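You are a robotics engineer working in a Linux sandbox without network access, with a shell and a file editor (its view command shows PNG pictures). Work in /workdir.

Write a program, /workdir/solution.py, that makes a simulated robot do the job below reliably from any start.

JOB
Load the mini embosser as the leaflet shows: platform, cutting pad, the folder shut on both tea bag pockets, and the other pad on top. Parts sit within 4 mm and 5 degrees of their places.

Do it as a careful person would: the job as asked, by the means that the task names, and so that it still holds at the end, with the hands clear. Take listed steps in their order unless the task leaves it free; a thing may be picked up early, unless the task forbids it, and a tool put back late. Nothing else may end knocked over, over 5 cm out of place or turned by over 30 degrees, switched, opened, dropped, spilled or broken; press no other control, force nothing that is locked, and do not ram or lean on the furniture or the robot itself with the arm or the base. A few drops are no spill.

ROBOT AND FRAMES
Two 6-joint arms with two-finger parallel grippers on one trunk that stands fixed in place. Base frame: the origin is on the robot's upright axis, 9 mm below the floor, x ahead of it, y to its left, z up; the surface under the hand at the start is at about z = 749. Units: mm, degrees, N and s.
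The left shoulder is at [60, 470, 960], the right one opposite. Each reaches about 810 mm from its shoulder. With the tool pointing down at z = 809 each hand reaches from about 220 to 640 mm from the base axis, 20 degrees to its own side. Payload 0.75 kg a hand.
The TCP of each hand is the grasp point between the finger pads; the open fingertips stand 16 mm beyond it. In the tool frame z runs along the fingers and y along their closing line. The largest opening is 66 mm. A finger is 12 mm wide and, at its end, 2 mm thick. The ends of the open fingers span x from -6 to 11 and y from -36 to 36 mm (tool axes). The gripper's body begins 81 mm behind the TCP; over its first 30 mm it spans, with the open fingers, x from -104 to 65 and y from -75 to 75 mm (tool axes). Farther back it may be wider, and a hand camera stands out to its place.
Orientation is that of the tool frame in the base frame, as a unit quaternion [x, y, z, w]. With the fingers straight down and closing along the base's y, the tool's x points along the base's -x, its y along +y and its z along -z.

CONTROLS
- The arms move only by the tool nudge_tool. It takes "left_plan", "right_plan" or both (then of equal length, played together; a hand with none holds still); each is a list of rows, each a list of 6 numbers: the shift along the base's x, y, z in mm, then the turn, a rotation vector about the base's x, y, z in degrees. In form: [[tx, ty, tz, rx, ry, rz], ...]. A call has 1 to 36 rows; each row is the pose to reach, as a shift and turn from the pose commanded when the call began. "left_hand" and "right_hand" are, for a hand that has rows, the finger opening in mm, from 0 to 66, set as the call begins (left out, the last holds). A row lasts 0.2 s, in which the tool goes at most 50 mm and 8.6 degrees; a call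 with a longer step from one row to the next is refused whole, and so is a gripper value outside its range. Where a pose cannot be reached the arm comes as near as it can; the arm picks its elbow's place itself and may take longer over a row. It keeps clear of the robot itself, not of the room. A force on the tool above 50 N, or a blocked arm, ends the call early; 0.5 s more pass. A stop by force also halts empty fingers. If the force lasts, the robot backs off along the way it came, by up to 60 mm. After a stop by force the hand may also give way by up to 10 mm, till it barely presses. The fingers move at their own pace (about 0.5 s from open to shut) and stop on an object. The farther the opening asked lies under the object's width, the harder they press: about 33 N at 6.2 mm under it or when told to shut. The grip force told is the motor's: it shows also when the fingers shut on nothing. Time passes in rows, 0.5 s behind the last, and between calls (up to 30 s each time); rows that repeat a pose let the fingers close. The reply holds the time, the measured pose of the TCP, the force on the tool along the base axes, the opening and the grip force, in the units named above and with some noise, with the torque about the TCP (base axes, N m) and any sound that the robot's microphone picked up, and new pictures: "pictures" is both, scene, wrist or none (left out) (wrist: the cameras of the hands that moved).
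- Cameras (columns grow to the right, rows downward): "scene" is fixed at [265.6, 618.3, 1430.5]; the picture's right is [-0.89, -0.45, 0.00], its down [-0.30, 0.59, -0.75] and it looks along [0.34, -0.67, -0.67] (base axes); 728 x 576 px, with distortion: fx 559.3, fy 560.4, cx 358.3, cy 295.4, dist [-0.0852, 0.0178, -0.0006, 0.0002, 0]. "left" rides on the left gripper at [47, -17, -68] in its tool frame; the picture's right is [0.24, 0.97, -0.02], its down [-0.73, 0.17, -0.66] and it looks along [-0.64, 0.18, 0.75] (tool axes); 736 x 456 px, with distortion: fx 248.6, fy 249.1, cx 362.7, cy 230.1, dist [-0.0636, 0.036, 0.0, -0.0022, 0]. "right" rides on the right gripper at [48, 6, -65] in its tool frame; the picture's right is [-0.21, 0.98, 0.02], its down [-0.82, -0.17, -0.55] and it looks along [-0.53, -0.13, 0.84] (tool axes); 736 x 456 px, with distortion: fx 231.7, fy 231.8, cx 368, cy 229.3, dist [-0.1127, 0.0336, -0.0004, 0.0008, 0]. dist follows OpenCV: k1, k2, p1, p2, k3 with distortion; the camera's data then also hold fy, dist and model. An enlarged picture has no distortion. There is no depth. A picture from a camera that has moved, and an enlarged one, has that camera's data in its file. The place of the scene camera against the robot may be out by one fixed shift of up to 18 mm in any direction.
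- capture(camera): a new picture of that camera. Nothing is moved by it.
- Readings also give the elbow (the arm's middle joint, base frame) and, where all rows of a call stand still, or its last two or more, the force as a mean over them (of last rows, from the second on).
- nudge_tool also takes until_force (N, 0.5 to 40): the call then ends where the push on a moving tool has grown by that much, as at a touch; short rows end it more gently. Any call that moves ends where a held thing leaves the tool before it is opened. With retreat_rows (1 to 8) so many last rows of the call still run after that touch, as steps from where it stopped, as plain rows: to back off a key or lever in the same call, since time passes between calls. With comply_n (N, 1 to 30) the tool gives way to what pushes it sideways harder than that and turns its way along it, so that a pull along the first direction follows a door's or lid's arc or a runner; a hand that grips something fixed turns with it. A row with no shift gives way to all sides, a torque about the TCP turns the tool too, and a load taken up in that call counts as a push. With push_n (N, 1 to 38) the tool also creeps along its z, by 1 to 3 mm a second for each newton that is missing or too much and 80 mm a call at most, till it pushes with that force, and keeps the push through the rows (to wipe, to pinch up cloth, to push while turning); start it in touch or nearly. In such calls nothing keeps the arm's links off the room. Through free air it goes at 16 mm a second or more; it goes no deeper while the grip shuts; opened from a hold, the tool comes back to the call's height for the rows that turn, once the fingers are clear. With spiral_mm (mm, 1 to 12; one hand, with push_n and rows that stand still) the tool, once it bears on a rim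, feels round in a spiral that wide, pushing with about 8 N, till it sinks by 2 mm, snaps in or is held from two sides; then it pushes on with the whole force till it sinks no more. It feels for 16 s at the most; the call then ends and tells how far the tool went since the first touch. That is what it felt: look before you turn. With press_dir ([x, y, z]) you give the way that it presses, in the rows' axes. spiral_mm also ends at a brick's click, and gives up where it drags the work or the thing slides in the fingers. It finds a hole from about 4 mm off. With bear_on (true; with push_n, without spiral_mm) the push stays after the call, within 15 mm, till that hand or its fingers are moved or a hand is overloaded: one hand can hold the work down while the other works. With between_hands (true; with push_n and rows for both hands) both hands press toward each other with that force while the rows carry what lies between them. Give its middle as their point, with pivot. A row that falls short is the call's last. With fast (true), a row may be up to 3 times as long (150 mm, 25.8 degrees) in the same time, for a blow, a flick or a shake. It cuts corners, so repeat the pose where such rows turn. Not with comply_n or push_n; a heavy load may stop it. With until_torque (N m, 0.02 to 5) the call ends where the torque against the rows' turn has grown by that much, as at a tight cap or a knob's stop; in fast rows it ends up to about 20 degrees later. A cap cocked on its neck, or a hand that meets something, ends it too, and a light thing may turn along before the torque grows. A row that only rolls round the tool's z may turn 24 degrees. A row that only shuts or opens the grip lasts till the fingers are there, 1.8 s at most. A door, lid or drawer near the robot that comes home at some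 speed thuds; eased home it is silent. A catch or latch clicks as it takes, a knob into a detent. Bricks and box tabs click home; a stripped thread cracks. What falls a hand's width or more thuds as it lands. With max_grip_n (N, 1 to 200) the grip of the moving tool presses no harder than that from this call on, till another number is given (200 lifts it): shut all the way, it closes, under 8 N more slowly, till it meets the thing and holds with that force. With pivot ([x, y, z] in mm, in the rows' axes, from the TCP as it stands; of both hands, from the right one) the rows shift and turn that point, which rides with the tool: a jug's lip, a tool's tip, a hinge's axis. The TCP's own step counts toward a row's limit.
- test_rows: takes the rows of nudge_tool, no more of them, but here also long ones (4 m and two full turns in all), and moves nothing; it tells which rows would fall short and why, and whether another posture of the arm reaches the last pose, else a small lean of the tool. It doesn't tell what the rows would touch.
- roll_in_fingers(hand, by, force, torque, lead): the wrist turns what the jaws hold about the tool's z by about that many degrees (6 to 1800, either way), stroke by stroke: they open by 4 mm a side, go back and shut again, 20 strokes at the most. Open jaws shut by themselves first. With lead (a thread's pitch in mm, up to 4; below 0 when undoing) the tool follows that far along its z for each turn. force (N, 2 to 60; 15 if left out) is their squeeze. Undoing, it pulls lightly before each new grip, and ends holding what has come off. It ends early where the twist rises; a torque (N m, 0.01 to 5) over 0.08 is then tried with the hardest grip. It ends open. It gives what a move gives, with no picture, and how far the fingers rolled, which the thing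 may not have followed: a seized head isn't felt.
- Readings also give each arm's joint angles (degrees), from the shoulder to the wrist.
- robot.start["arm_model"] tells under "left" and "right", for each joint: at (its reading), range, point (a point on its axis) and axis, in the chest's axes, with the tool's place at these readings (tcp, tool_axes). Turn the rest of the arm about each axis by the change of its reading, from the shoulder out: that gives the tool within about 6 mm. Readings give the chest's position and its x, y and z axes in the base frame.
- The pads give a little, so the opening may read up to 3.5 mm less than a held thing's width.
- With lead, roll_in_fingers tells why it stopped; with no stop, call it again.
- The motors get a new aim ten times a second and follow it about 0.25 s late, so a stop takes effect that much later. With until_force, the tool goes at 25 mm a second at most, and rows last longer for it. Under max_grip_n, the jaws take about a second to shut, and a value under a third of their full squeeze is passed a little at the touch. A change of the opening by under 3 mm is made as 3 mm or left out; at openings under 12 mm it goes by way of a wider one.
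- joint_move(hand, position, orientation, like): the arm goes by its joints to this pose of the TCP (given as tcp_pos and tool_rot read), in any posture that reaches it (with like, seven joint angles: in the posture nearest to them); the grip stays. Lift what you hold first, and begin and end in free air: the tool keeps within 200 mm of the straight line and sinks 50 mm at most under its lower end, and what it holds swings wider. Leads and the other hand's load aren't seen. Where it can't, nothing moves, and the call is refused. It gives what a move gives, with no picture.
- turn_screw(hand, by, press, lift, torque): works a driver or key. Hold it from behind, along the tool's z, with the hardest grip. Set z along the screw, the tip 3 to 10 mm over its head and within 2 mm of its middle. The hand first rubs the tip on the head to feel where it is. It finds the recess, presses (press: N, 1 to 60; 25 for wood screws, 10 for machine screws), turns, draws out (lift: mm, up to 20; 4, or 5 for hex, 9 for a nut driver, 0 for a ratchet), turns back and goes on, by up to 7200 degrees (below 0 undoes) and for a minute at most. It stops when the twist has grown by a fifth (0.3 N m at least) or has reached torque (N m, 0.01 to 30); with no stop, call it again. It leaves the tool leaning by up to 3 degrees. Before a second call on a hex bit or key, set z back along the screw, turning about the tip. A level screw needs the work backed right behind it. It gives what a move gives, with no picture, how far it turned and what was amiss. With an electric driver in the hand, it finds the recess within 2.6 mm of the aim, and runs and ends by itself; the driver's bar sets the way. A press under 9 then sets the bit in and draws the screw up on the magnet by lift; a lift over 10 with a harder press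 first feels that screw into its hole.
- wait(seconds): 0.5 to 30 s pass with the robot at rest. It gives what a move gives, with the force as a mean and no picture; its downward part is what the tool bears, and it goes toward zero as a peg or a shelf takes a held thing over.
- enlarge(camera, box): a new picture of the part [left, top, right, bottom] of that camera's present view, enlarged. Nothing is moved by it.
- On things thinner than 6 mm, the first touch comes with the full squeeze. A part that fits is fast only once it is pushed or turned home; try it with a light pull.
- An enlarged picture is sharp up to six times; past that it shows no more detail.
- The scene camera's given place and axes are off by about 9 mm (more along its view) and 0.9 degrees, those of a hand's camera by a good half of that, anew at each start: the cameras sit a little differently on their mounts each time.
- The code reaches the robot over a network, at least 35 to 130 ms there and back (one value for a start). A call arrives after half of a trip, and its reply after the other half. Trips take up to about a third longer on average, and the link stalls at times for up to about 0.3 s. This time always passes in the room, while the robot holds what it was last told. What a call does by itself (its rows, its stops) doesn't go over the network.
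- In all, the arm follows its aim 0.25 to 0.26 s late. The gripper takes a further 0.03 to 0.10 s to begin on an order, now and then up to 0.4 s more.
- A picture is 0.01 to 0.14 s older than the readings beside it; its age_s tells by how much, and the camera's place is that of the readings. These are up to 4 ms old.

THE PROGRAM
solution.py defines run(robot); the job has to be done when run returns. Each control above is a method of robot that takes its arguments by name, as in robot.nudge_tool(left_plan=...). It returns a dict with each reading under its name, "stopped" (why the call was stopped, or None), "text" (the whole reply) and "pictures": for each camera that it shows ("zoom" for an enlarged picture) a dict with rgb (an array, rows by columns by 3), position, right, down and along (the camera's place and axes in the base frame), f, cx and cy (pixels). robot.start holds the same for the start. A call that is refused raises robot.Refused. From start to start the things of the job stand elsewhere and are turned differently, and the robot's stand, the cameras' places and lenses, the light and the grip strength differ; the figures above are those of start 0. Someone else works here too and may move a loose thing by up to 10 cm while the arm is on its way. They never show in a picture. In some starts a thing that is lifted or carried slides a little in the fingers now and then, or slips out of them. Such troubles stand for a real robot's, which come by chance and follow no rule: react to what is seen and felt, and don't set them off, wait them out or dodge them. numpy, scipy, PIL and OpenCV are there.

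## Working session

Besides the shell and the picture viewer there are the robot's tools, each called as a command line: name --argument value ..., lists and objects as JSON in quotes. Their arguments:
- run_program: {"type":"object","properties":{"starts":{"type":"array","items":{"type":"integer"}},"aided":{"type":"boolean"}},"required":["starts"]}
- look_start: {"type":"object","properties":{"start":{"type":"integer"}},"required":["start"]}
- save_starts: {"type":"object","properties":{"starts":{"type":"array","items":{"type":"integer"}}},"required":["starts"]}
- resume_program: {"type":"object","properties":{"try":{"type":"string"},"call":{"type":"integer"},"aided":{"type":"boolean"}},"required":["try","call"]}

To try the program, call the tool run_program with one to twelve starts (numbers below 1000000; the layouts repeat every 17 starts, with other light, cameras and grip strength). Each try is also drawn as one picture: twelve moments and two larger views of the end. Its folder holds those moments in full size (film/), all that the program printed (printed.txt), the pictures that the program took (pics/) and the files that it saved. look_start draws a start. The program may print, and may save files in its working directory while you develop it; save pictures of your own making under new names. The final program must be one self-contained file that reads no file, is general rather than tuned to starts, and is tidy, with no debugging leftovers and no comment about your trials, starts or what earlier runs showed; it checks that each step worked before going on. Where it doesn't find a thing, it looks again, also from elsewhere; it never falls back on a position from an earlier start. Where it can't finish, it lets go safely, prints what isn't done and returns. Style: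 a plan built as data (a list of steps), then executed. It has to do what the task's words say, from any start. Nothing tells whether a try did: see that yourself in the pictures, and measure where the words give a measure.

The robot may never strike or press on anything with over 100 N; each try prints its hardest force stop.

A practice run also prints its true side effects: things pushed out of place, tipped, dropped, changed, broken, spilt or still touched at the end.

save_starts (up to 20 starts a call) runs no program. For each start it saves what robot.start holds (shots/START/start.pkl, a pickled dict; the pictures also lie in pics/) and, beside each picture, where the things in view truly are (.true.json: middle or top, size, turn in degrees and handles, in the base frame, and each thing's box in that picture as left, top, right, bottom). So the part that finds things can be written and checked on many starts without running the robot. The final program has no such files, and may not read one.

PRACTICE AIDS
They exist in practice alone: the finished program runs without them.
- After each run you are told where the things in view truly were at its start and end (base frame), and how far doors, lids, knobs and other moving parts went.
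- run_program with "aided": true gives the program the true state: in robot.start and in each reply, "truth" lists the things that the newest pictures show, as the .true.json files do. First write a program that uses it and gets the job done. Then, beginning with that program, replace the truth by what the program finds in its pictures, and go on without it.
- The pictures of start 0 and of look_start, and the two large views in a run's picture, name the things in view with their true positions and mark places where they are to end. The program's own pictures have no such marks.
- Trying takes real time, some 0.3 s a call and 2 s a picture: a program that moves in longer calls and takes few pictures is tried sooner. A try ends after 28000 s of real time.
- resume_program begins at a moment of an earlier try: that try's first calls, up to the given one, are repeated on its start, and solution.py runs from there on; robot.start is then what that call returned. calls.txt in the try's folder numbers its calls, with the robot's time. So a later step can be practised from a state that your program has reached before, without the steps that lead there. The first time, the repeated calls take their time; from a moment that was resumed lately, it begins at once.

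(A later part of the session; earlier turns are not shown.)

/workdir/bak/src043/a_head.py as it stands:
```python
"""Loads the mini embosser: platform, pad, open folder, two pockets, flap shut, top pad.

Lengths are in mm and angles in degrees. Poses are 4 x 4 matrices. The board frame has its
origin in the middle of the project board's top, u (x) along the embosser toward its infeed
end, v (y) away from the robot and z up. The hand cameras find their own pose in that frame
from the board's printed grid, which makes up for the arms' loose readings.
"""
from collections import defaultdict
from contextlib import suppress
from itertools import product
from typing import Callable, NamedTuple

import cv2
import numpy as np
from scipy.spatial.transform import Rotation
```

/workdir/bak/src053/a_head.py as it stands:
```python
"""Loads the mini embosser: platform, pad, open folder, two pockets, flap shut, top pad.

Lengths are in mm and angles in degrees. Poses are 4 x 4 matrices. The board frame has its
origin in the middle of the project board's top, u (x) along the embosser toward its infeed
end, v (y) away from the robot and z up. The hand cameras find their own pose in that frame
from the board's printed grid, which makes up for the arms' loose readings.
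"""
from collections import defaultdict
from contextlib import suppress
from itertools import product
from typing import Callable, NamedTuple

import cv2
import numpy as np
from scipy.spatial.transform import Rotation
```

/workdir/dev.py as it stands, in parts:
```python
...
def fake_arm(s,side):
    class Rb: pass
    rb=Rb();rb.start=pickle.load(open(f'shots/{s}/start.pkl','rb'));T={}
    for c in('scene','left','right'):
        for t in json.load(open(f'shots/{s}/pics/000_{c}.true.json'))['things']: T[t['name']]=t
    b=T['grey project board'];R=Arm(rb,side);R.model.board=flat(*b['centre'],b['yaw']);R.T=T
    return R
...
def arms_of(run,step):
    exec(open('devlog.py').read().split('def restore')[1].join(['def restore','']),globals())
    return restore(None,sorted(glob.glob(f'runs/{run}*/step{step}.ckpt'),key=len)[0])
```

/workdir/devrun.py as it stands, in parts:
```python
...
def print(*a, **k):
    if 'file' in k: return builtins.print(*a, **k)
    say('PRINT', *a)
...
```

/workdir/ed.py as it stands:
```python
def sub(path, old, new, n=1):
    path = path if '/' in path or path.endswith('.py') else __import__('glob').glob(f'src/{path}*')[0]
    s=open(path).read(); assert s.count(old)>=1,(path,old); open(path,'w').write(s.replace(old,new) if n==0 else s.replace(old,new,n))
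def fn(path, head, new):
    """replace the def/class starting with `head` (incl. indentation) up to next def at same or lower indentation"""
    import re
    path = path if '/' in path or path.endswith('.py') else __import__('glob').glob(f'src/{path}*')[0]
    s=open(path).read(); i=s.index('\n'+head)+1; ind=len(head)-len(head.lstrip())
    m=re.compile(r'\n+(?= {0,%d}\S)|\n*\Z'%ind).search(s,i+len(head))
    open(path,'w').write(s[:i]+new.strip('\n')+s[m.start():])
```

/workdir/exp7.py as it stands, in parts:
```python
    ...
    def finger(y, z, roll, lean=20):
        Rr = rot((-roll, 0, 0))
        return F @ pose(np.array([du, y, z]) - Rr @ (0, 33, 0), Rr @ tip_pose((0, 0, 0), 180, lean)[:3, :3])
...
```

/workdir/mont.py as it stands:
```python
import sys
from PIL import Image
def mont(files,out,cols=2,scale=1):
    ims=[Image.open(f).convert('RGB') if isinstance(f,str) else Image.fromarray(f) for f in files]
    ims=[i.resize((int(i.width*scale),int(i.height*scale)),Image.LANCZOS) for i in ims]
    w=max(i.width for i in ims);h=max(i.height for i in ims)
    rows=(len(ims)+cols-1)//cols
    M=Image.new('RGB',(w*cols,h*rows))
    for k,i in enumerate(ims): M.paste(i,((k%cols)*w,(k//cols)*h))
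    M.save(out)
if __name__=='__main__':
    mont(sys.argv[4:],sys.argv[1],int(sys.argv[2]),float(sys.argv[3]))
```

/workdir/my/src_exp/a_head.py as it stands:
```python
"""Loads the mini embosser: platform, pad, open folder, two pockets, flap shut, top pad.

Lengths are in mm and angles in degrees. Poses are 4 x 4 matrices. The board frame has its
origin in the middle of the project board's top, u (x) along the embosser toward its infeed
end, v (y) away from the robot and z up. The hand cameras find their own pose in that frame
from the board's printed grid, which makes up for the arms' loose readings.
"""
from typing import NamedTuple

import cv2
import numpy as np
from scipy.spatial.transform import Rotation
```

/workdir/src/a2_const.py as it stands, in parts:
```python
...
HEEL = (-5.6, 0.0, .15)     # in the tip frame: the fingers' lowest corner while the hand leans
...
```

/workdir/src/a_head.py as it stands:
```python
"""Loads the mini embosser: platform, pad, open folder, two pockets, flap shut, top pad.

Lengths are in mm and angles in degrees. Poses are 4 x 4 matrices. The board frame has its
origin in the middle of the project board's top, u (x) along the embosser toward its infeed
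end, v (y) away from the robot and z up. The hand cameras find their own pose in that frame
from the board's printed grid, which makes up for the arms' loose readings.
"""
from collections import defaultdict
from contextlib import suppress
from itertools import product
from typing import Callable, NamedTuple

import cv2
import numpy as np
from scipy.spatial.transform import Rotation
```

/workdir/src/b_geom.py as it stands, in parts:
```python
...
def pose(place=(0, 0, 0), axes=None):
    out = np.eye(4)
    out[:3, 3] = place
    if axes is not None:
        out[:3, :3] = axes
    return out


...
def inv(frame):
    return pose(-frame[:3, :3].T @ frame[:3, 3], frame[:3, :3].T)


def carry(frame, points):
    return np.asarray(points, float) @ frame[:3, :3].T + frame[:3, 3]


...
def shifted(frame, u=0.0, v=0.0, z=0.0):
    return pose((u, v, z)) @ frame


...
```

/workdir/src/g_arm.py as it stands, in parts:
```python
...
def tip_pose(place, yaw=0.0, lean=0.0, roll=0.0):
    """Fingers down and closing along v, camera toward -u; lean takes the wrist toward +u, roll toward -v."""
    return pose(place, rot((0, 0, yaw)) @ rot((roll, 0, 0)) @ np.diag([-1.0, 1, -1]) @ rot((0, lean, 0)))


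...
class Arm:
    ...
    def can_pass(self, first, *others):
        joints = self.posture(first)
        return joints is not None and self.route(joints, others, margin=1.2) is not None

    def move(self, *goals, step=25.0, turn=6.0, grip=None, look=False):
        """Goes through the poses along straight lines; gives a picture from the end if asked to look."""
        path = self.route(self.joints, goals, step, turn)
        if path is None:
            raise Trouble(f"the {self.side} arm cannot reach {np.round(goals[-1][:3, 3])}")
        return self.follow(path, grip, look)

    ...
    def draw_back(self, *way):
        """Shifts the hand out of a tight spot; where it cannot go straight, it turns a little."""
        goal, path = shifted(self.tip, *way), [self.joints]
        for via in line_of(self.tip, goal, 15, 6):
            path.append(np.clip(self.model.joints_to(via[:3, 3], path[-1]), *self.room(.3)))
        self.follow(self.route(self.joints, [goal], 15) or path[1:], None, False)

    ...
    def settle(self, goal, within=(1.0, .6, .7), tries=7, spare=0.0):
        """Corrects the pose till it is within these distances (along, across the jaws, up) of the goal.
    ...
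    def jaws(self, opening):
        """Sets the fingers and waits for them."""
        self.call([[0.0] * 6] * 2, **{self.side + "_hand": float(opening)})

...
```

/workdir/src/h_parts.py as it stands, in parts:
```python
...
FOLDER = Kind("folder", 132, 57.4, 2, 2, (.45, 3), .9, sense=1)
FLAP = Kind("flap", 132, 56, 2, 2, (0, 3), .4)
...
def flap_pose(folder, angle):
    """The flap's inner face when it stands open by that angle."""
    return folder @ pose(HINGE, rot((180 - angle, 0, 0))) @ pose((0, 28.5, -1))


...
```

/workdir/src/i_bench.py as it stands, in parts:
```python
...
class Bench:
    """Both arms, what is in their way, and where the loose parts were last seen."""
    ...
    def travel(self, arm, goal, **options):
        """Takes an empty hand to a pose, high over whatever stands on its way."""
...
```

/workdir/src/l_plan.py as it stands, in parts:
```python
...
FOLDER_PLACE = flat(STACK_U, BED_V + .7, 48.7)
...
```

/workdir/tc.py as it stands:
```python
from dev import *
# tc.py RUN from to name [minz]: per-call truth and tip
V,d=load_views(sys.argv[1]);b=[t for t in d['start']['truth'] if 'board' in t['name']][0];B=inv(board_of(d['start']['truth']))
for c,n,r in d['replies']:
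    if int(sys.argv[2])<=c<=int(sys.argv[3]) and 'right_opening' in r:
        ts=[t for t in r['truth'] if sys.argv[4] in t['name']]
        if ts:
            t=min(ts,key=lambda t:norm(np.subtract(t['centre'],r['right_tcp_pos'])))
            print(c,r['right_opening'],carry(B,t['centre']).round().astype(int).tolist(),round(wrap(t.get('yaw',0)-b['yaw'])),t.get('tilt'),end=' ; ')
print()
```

View /workdir/runs/054_start31/film.png

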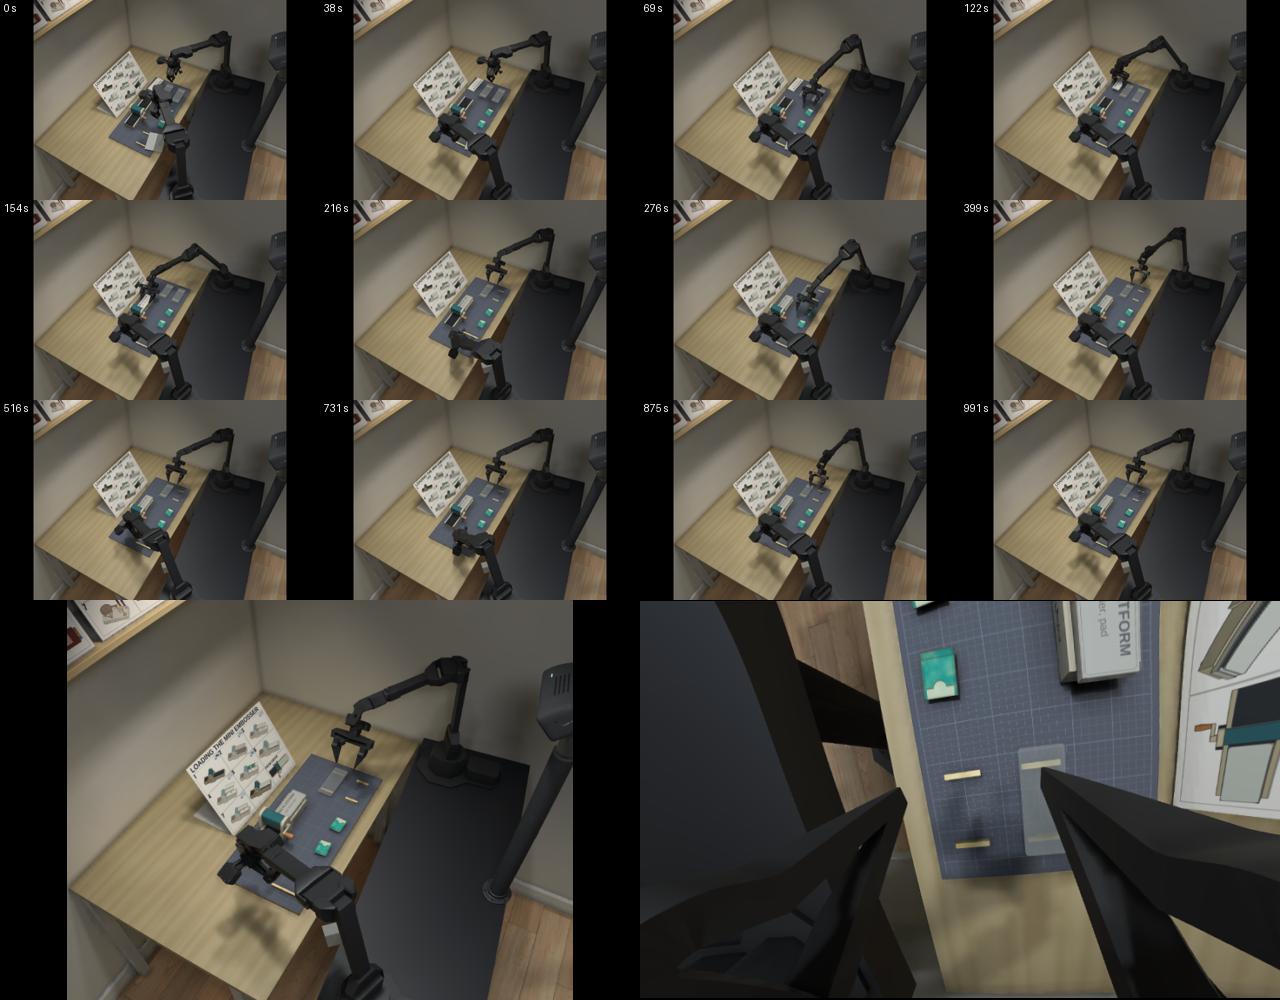

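```bash
cd /workdir && python3 - <<'E'
from ed import *
fn('k_folder','def shut_flap(','''
def shut_flap(bench, step):
    """Leads the flap down between the open fingers.

    The far finger pushes its top edge. The near finger's end backs it lower down, as the stiff hinge would
    otherwise drag the slippery folder along; later the flap rests on that finger.
    """
    arm, folder, gap = bench.right, bench.bed @ bench.laid[FOLDER][0], 16

    def arc(along, twist, most_roll, lean):
        backed = FLAP.width + 2.3 - (gap - FLAP.thickness * np.cos(np.radians(twist))) / np.sin(np.radians(twist))
        heels = [(83.5, 46, twist)] + [(angle, radius, min(90 - angle + twist, most_roll)) for angle, radius in (
            (89, backed), (78, backed), (66, backed), (55, 38), (40, 42), (28, 43), (16, 45), (7, 51), (4, 53.5))]
        poses = [folder @ tip_pose(carry(flap_pose(np.eye(4), angle), (along, radius - 28.5, 0)), 0, lean, roll)
                 @ inv(shifted(pose(HEEL), v=-gap / 2)) for angle, radius, roll in heels]
        return [shifted(poses[0], z=35), *poses, shifted(poses[-1], v=-15)]

    arcs = (arc(along, twist, most_roll, lean)
            for most_roll, along, twist, lean in product((55, 45), (-16, -4, 8), (28, 34, 40), (40, 30, 48, 20)))
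    above, astride, *down = first_of(arc for arc in arcs if arm.can_pass(*arc))
    bench.travel(arm, above, grip=44, look=True)
    arm.settle(above, (3, 2, 3))
    arm.move(astride, step=8)
    arm.settle(astride, (3, 1, 1.5), tries=2)
    for opening in (30, 22, gap):
        arm.jaws(opening)
    arm.move(*down, step=4, turn=4)
    bench.flap_up = False
    arm.draw_back(10, -20, 40)
''')
E
cat > t_arc.py <<'E'
from dev import *
class Stop(Exception): pass
def first_of(ways):
    for w in ways:
        h=carry(w[1],HEEL); print(h.round(), 'roll %.0f'%np.degrees(np.arcsin(w[1][2,1])), 'most %.0f'%np.degrees(np.arcsin(w[-1][2,1])), 'lean %.0f'%np.degrees(np.arcsin(-w[1][0,2])),end=' | '); raise Stop
    print('none'); raise Stop
for s in [*range(17),'051_start10']:
    b=Bench.__new__(Bench); b.right=fake_arm(s,'right') if type(s) is int else arms_of(s,2)[1]; b.bed=np.eye(4); b.laid={FOLDER:[FOLDER_PLACE]}
    shut_flap.__globals__['first_of']=first_of
    print(s,end=' ')
    try: shut_flap(b,None)
    except Stop: pass
E
python3 t_arc.py; echo; python3 t_fall.py 054 | head -12; python3 tc.py 054_start34 160 178 pocket;  python3 tc.py 054_start42 150 166 pocket; cat x1.py
```

```text
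0 [ -1. 106.  99.] roll 28 most 55 lean 40 | 1 [ -1. 106.  99.] roll 28 most 55 lean 48 | 2 [ -1. 106.  99.] roll 28 most 55 lean 40 | 3 [ -1. 106.  99.] roll 28 most 55 lean 40 | 4 [ -1. 106.  99.] roll 28 most 55 lean 40 | 5 [ -1. 106.  99.] roll 28 most 55 lean 48 | 6 [ -1. 106.  99.] roll 28 most 55 lean 40 | 7 [ -1. 106.  99.] roll 28 most 55 lean 40 | 8 [ -1. 106.  99.] roll 28 most 55 lean 40 | 9 [ -1. 106.  99.] roll 28 most 55 lean 48 | 10 [ -1. 106.  99.] roll 28 most 55 lean 40 | 11 [ -1. 106.  99.] roll 28 most 55 lean 40 | 12 [ -1. 106.  99.] roll 28 most 55 lean 40 | 13 [ -1. 106.  99.] roll 28 most 55 lean 48 | 14 [ -1. 106.  99.] roll 28 most 55 lean 48 | 15 [ -1. 106.  99.] roll 28 most 55 lean 40 | 16 [ -1. 106.  99.] roll 28 most 55 lean 48 | 051_start10 [ -1. 106.  99.] roll 28 most 55 lean 40 | 
054_start32  -6.8 z72 t27 o42.1 ->  5.2 (12.0) du 1.2 | -8.9 z72 t27 o42.1 -> -0.9 (8.0) du-0.9
054_start33  -10.0 z72 t32 o42.2 -> -1.0 (9.0) du-1.0 | -8.0 z72 t31 o42.2 -> -2.0 (6.0) du 0.0
054_start34  -10.6 z76 t30 o42.1 -> -0.6 (10.0) du 0.3 | -8.8 z73 t32 o42.1 ->  0.2 (9.0) du-0.7
054_start35  -9.9 z72 t31 o40.6 -> -1.8 (8.0) du 0.6 | -13.4 z79 t42 o42.6 -> -1.2 (12.2) du 3.4
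054_start36  -7.6 z71 t28 o42.2 -> -0.8 (6.8) du 1.8 | -8.3 z69 t32 o42.2 -> -3.4 (5.0) du 0.6
054_start37  -6.3 z71 t28 o42.3 ->  0.6 (7.0) du 0.4 | -6.7 z71 t26 o42.3 ->  1.4 (8.0) du-0.6
054_start38  -5.8 z70 t33 o42.1 ->  1.2 (7.0) du-0.9 | -6.9 z72 t29 o42.1 ->  1.1 (8.0) du 0.1
054_start39  -7.4 z72 t31 o41.9 ->  2.6 (10.0) du-0.3 | -6.2 z72 t39 o41.9 ->  2.7 (9.0) du-1.3
054_start40  -6.4 z72 t31 o42.0 ->  0.5 (7.0) du-0.7 | -5.8 z71 t27 o42.0 ->  1.2 (7.1) du 0.3
054_start41  -8.4 z73 t31 o42.2 -> -1.4 (7.0) du-1.2 | -6.3 z74 t32 o42.2 ->  3.7 (10.0) du-1.3
054_start42  -7.6 z73 t29 o42.2 -> -1.6 (6.0) du 0.2 | -7.8 z69 t27 o42.2 -> -1.8 (6.0) du-0.8
[-7.91  0.18  8.09 72.18 42.08] [1.8  2.04 1.85 2.1  0.35]
160 53.6 [-76, -109, 10] 5 0 ; 162 53.6 [-76, -109, 10] 5 0 ; 163 40.3 [-76, -108, 17] 4 6 ; 164 53.6 [-75, -108, 10] 5 0 ; 165 42.1 [-75, -108, 18] 4 8 ; 166 42.1 [-74, -109, 34] 5 8 ; 167 42.1 [8, -35, 84] 0 8 ; 168 42.1 [-10, 64, 82] -4 30 ; 169 42.1 [-15, 68, 84] -4 31 ; 170 42.1 [-17, 66, 82] -4 30 ; 172 42.1 [-17, 67, 77] -4 30 ; 173 42.1 [-15, 67, 77] -4 31 ; 174 42.1 [-16, 66, 77] -4 31 ; 175 42.1 [-16, 66, 76] -5 30 ; 176 47.2 [-15, 76, 49] -7 0 ; 177 47.2 [-15, 76, 49] -7 0 ; 178 47.2 [-15, 76, 49] -7 0 ; 
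150 54.0 [-47, -111, 8] -16 14 ; 152 54.0 [-47, -111, 8] -16 14 ; 154 54.0 [-47, -111, 8] -16 14 ; 155 54.0 [-47, -111, 8] -16 14 ; 156 42.2 [-46, -111, 12] -16 14 ; 157 42.2 [-47, -111, 33] -16 14 ; 158 42.2 [11, -34, 80] 0 14 ; 159 42.2 [-8, 68, 82] 7 29 ; 160 42.2 [-14, 68, 79] 7 28 ; 162 42.2 [-16, 70, 76] 6 29 ; 163 42.2 [-15, 68, 73] 7 29 ; 164 46.7 [-14, 74, 49] 6 0 ; 165 47.1 [-14, 71, 49] 7 0 ; 166 47.1 [-14, 71, 49] 7 0 ; 

RESUME = '/workdir/runs/046_start20/held2'
def resumed(robot):
    bench = load_bench(robot, RESUME)
    arm, place, roll = bench.right, FOLDER_PLACE, 3
    pinch = pickle.load(open('/workdir/runs/046_start20/pinch.pkl', 'rb'))
    at = lambda *hinge: flap_hold(place, roll, *hinge, pinch=pinch)
    for dz in (0, -3, -5):
        for h in ((-60, 25, 8), (-14, 25, 8), (-22, 45, 6), (-12, 56, 4), (10, 50, 3), (20, 46.5, 2), (28, 41, 1), (32, 33, 0), (31, 14, 0), (27.8, 12, 0), (27.8, 7, 0)):
            arm.move(at(h[0], h[1] + dz, h[2]), step=8)
            say(h[:2], true_now('pad', place), true_now('embossing folder'), true_now('flap'))
        arm.move(at(27, 30), at(15, 65), at(-70, 65), step=8)
```

```bash
cd /workdir && ls && wc -l src/*.py && cat build.sh
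```

```text
__pycache__
bak
base0.py
brief.sh
build.sh
dev.py
devlog.py
devrun.py
ed.py
exp1.py
exp10.py
exp11.py
exp12.py
exp13.py
exp2.py
exp3.py
exp4.py
exp5.py
exp6.py
exp7.py
exp8.py
exp9.py
expcommon.py
fin.py
fork.py
lg.sh
lq.sh
mont.py
my
pics
runs
sh2.py
shots
show.py
solution.py
src
start0
t.py
t1.py
t2.py
t_arc.py
t_b2.py
t_bed.py
t_cover.py
t_drop.py
t_fall.py
t_far.py
t_folder.py
t_h2.py
t_h3.py
t_hand.py
t_layer.py
t_near.py
t_r2.py
t_reach.py
t_route.py
t_search.py
t_stack.py
tc.py
tf.py
tj.py
tr.py
tt.py
x.py
x1.py
x2.py
x3.py
   33 src/a2_const.py
   16 src/a_head.py
  100 src/b_geom.py
   74 src/c_view.py
   67 src/d2_edges.py
  196 src/d_grid.py
   54 src/e_kin.py
  111 src/f_calib.py
  268 src/g_arm.py
  303 src/h_parts.py
  187 src/i_bench.py
  243 src/j_carry.py
  161 src/k_folder.py
  110 src/l_plan.py
 1923 total
#!/bin/bash
# usage: build.sh [extra files] ; concatenates src + extras into solution.py
cd /workdir; cat src/a_head.py $(LC_ALL=C ls src/*.py | grep -v a_head) "$@" > solution.py; python3 -m py_compile solution.py
```

```bash
cd /workdir && cat src/k_folder.py src/l_plan.py
```

```text
# ---------------------------------------------------------------- the folder

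# The right hand's pose when it pinches the flap, seen from the hinge with y along the flap.
FLAP_PINCH = turned((-90, 0, 0)) @ tip_pose((30, 2, 36), 0, 47)
PINCHED = .45          # the least opening that the jaws read with half of the folder between them
PINCH_SLIP = 5.0        # how far the base slides out of the fingers as they turn it into their line
# The hinge's way (y, z, x) as the folder is laid. The rail bends the hanging base back; then the base's free edge
# comes down on top of the pad, whose edge it would otherwise push along.
HINGE_WAY = ((-21, 25, 8), (-30, 48, 6), (-14, 56, 4), (8, 50, 3), (18, 46, 2), (26, 41, 1), (30, 33, 0), (29, 14, 0))


def check_pinch(arm):
    if not PINCHED < arm.opening < 3:
        raise Trouble(f"the {arm.side} hand does not hold the folder")


def scoop(bench, folder, views):
    """Pinches the base's left end with the left hand and lifts it; gives the tip's pose in the folder's frame."""
    arm, opening = bench.left, 24
    end, yaw = (1, -30) if abs(yaw_of(folder)) > 90 else (-1, 160)

    def at(inward, up, lean=56):
        axes = (levelled(folder) @ tip_pose((0, 0, 0), yaw, lean) @ flat(0, 0, 0, 90))[:3, :3]
        point = carry(folder, (end * (FOLDER.length / 2 - inward), 11, 0)) + (0, 0, up)
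        return pose(point - axes[:, 1] * opening / 2, axes)

    views.append(bench.travel(arm, at(-10, 45), grip=opening, look=True))
    folder = seen_again(views, FOLDER, folder)
    arm.move(at(-10, 2))
    arm.settle(at(-10, 2), (3, 2, 2))
    arm.move(at(-10, -10), step=5)
    arm.settle(at(-10, -10), (3, 2, 1), tries=4)
    arm.move(at(9, -10), step=4)
    arm.jaws(0)
    bench.holder = arm, at(15, 2, 65), PINCHED
    x, y, _ = carry(inv(levelled(folder)), arm.tip[:3, 3])
    arm.move(at(15, 35, 65), at(20, 75, 65), step=8)
    check_pinch(arm)
    return tip_pose((x + end * PINCH_SLIP, y, -1), yaw, 90) @ flat(0, 0, 0, 90)


def hand_over(bench, held):
    """Passes the folder from the left hand, which has its base, to the right, which takes its flap."""
    left, right = bench.left, bench.right
    if held[0, 3] < 0:
        offers = [pose((u, -115, 65)) @ turned((0, 7, 0), (65, 0, 0)) for u in (-90, -60, -120)]
    else:
        offers = [pose((u, -80, 90)) @ turned((0, 0, -90), (0, -80, 0)) for u in (-110, -80, -140)]
    pinch, back = pose(HINGE) @ FLAP_PINCH, pose((0, 0, -55))
    offers = [offer for offer in offers if all(arm.posture(offer @ tip @ way) is not None
                                               for arm, tip in ((left, held), (right, pinch)) for way in (np.eye(4), back))]
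    if not offers:
        raise Trouble("the hands cannot meet")
    goal = offers[0] @ held
    left.swing(goal, goal[2, 3] + 15, look=True)
    left.settle(goal, (3, 3, 3))
    check_pinch(left)
    goal = left.tip @ inv(held) @ pinch
    right.swing(goal @ back @ back, 130, grip=40)
    right.move(goal @ back, look=True)
    right.move(goal, step=15)
    right.settle(goal, (1.5, 1.5, 1.5))
    right.jaws(0)
    check_pinch(right)
    left.jaws(30)
    bench.holder = right, flap_hold(flat(-120, -70, 14), -20), PINCHED
    left.draw_back(*left.tip[:3, :3] @ back[:3, 3])


def flap_hold(folder, roll, y=HINGE[1], z=HINGE[2], x=0.0, pinch=FLAP_PINCH):
    """The right tip's pose on the upright flap, with the hinge at that point of the folder's frame."""
    return folder @ pose((x, y, z), rot((90 + roll, 0, 0))) @ pinch


def measure_pinch(bench):
    """Shows the folder to the left hand's camera; gives the right tip's pose on the flap."""
    left, right = bench.left, bench.right
    shows = (flap_hold(flat(u, v, 80), roll) for roll, v, u in product((-45, -35), (-100, -120, -140), (-60, -40)))
    shown = first_of(show for show in shows if right.can_pass(shifted(show, z=45), show))
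    left.draw_back(-70, 0, 40)
    if norm(between(right.tip, shown)[3:]) > 45:
        right.draw_back(50, 0, 150 - right.tip[2, 3])
        right.swing(shifted(shown, z=45))
    right.move(shown, look=True)
    views = []
    for roll in (30, 12):
        check_pinch(right)
        guess = right.tip @ inv(pose(HINGE) @ FLAP_PINCH)
        views.append(bench.look_at(left, guess[:3, 3], 30, (roll, roll - 10, roll - 20)))
        folder, score = fit_part(views, FOLDER, guess, (6, 6, 1, 3, 1, 5, 0), (22, 14, 8, 5, 3))
        if score > .65:
            guess = guess @ levelled(inv(guess) @ folder, 0)
            break
    left.draw_back(-100, 20, 30)
    bench.park(left)
    return inv(guess @ pose(HINGE)) @ right.tip


def lay_folder(bench, step):
    """Lays the folder's base on the stack and leaves the flap upright, where the hinge's friction holds it.

    At the end of its reach the hand has to let the flap go leaning, and then nudges it up by its top.
    """
    arm = bench.right
    roll = first_of(roll for roll in range(3, 20) if arm.posture(flap_hold(step.place, roll, 33, 25)) is not None)
    leaning = roll > 6
    place = shifted(step.place, v=-2.5 * leaning)
    bench.park(arm)
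    hand_over(bench, scoop(bench, *bench.find(bench.left, FOLDER)))
    pinch = measure_pinch(bench)

    def at(*hinge):
        return flap_hold(place, roll, *hinge, pinch=pinch)

    arm.swing(at(-140, 50, 15))
    arm.move(at(-60, 25, 8))
    check_pinch(arm)
    arm.move(*(at(*hinge) for hinge in HINGE_WAY[:3]), step=8)
    arm.settle(at(*HINGE_WAY[2]), (3, 3, 1.5), tries=2)
    arm.move(*(at(*hinge) for hinge in HINGE_WAY[3:]), step=6, look=True)
    arm.settle(at(HINGE[1], 12), (2, 1.2, 2), tries=3)
    arm.move(at(HINGE[1], 4), step=4)
    arm.settle(at(HINGE[1], 4), (1.5, 1, .7), tries=3, spare=2)
    check_pinch(arm)
    arm.jaws(16)
    bench.holder, bench.flap_up = None, True
    if leaning:
        arm.move(*(place @ tip_pose((5, HINGE[1] + y, z), 0, 47, roll + 14) for y, z in ((2 - roll, 54), (4, 58))), step=3, turn=3)
    arm.draw_back(37, -roll / 2, 34)


def shut_flap(bench, step):
    """Leads the flap down between the open fingers.

    The far finger pushes its top edge. The near finger's end backs it lower down, as the stiff hinge would
    otherwise drag the slippery folder along; later the flap rests on that finger.
    """
    arm, folder, gap = bench.right, bench.bed @ bench.laid[FOLDER][0], 16

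    def arc(along, twist, most_roll, lean):
        backed = FLAP.width + 2.3 - (gap - FLAP.thickness * np.cos(np.radians(twist))) / np.sin(np.radians(twist))
        heels = [(83.5, 46, twist)] + [(angle, radius, min(90 - angle + twist, most_roll)) for angle, radius in (
            (89, backed), (78, backed), (66, backed), (55, 38), (40, 42), (28, 43), (16, 45), (7, 51), (4, 53.5))]
        poses = [folder @ tip_pose(carry(flap_pose(np.eye(4), angle), (along, radius - 28.5, 0)), 0, lean, roll)
                 @ inv(shifted(pose(HEEL), v=-gap / 2)) for angle, radius, roll in heels]
        return [shifted(poses[0], z=35), *poses, shifted(poses[-1], v=-15)]

    arcs = (arc(along, twist, most_roll, lean)
            for most_roll, along, twist, lean in product((55, 45), (-16, -4, 8), (28, 34, 40), (40, 30, 48, 20)))
    above, astride, *down = first_of(arc for arc in arcs if arm.can_pass(*arc))
    bench.travel(arm, above, grip=44, look=True)
    arm.settle(above, (3, 2, 3))
    arm.move(astride, step=8)
    arm.settle(astride, (3, 1, 1.5), tries=2)
    for opening in (30, 22, gap):
        arm.jaws(opening)
    arm.move(*down, step=4, turn=4)
    bench.flap_up = False
    arm.draw_back(10, -20, 40)


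# ---------------------------------------------------------------- the plan

FLAP_FOOT = 1.4     # by how much the upright flap draws the base's outline toward itself


def see_part(bench, step, before, after):
    """An opaque part's pose if it lies level on the stack."""
    kind, place = step.kind, step.place
    guesses = [place, *Chart([after], place[:3, 3], (90, 60)).candidates(kind, 3)]
    fits = [fit_part([after], kind, guess, (4, 4, .2, 0, 0, 4, 0), (9, 5, 3), faint=kind.green) for guess in guesses]
    for frame, score in sorted(fits, key=lambda fit: -fit[1]):
        distinct = score > .6 if kind.green else score > .4 and end_contrast([after], kind, frame) > .2
        frame = identify([after], kind, frame) if distinct else None
        if frame is not None and all(norm(between(frame, other)[:2]) > 20 for other in bench.laid[kind]):
            return frame
    return None


def see_layer(bench, step, before, after):
    return new_layer(before, after, step.kind, step.place)


def see_open_folder(bench, step, before, after):
    """The base's pose if it lies on the stack; the flap has to stand and veil what is behind it."""
    folder = new_layer(before, after, FOLDER, step.place) if bench.flap_up else None
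    if folder is not None and change(before, after, flap_pose(folder, 90) @ pose((0, 3, 0)), 62, 25) < .07:
        raise Trouble("the folder's flap does not stand open")
    return None if folder is None else shifted(folder, v=-FLAP_FOOT)


def see_shut_folder(bench, step, before, after):
    """The flap's pose if it lies on the pockets, which show where the folder has got to."""
    shift, green = veiled_pockets(after, POCKETS_PLACE, bench.laid[POCKET])
    bench.flap_up = green > .35
    for kind in (FOLDER, POCKET):
        bench.laid[kind] = [shift @ frame for frame in bench.laid[kind]]
    middle = np.mean([frame[:2, 3] for frame in bench.laid[FOLDER] + bench.laid[POCKET]], 0)
    return None if bench.flap_up else flat(*middle, step.place[2, 3], yaw_of(bench.laid[FOLDER][0]))


def see_stack(bench, step, before, after):
    """The upper pad's pose, against the look from before it was laid."""
    return new_layer(bench.looks[-2], after, step.kind, step.place)


class Step(NamedTuple):
    what: str
    kind: Kind
    place: np.ndarray       # of the part's top, in the embosser's frame
    act: Callable
    check: Callable         # gives the part's pose on the stack, or None
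    mend: Callable          # takes it from there to its place
    leeway: tuple = (2.3, 2.3, 3.4)     # along and across in mm, and in degrees
    rolls: tuple = FROM_ABOVE      # from how far toward the robot the check may look


PLATFORM_PLACE = flat(STACK_U, BED_V, 43.7)
FOLDER_PLACE = flat(STACK_U, BED_V + .7, 48.7)
POCKETS_PLACE = flat(STACK_U, BED_V, 49.7)
TOP_PLACE = flat(STACK_U, BED_V, 55.7)
PLAN = [
    Step("the platform on the embosser's bed", PLATFORM, PLATFORM_PLACE, lay, see_part, lay),
    Step("a cutting pad on the platform", PAD, flat(STACK_U, BED_V, 46.7), lay, see_layer, lay, (2.5, 3.5, 3.4)),
    Step("the open folder on the pad", FOLDER, FOLDER_PLACE, lay_folder, see_open_folder, slide, (2.8, 3.5, 3.4), (20, 26, 32)),
    Step("the inner pocket in the folder", POCKET, shifted(POCKETS_PLACE, -31.4), lay, see_part, slide),
    Step("the outer pocket in the folder", POCKET, shifted(POCKETS_PLACE, 31.4), lay, see_part, slide),
    Step("the folder shut", FLAP, flat(STACK_U, BED_V, 52.7), shut_flap, see_shut_folder, slide, (2.8, 5, 3.4)),
    Step("the other pad on top", PAD, TOP_PLACE, lay, see_layer, lay, (2.8, 5, 3.4)),
    Step("the stack squared up", PAD, TOP_PLACE, square_up, see_stack, lay, (3.2, 3.2, 4)),
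]


def carry_out(bench, step):
    """Works at one step till a look at the stack shows it done."""
    before, lying = bench.inspect(step.rolls), None
    bench.looks.append(before)
    if step.kind is POCKET:
        halfway = moved(FOLDER_PLACE, between(FOLDER_PLACE, bench.laid[FOLDER][0]) / 2)
        step = step._replace(place=halfway @ inv(FOLDER_PLACE) @ step.place)
    for attempt in range(8):
        on_board = step._replace(place=bench.bed @ step.place)
        try:
            if lying is None:
                step.act(bench, on_board)
            else:
                step.mend(bench, on_board, bench.bed @ lying)
        except Trouble as trouble:
            print(f"{step.what}: {trouble}")
            bench.let_go(step.kind)
            bench.inspect(upset=True)
        lying = step.check(bench, step, before, bench.inspect(step.rolls))
        if lying is not None:
            off = between(step.place, lying)[[0, 1, 5]] / step.leeway
            if max(norm(off[:2]), abs(off[2])) < 1 + .05 * attempt:
                bench.note_laid(step.kind, lying)
                return
    raise Trouble("it did not work in several attempts")


def run(robot):
    bench, steps = Bench(robot), list(PLAN)
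    try:
        bench.survey()
        while steps:
            carry_out(bench, steps[0])
            steps.pop(0)
    except Trouble as trouble:
        print(f"Stopped, as {trouble}. Not done: {'; '.join(step.what for step in steps)}.")
    bench.park(bench.right)
```

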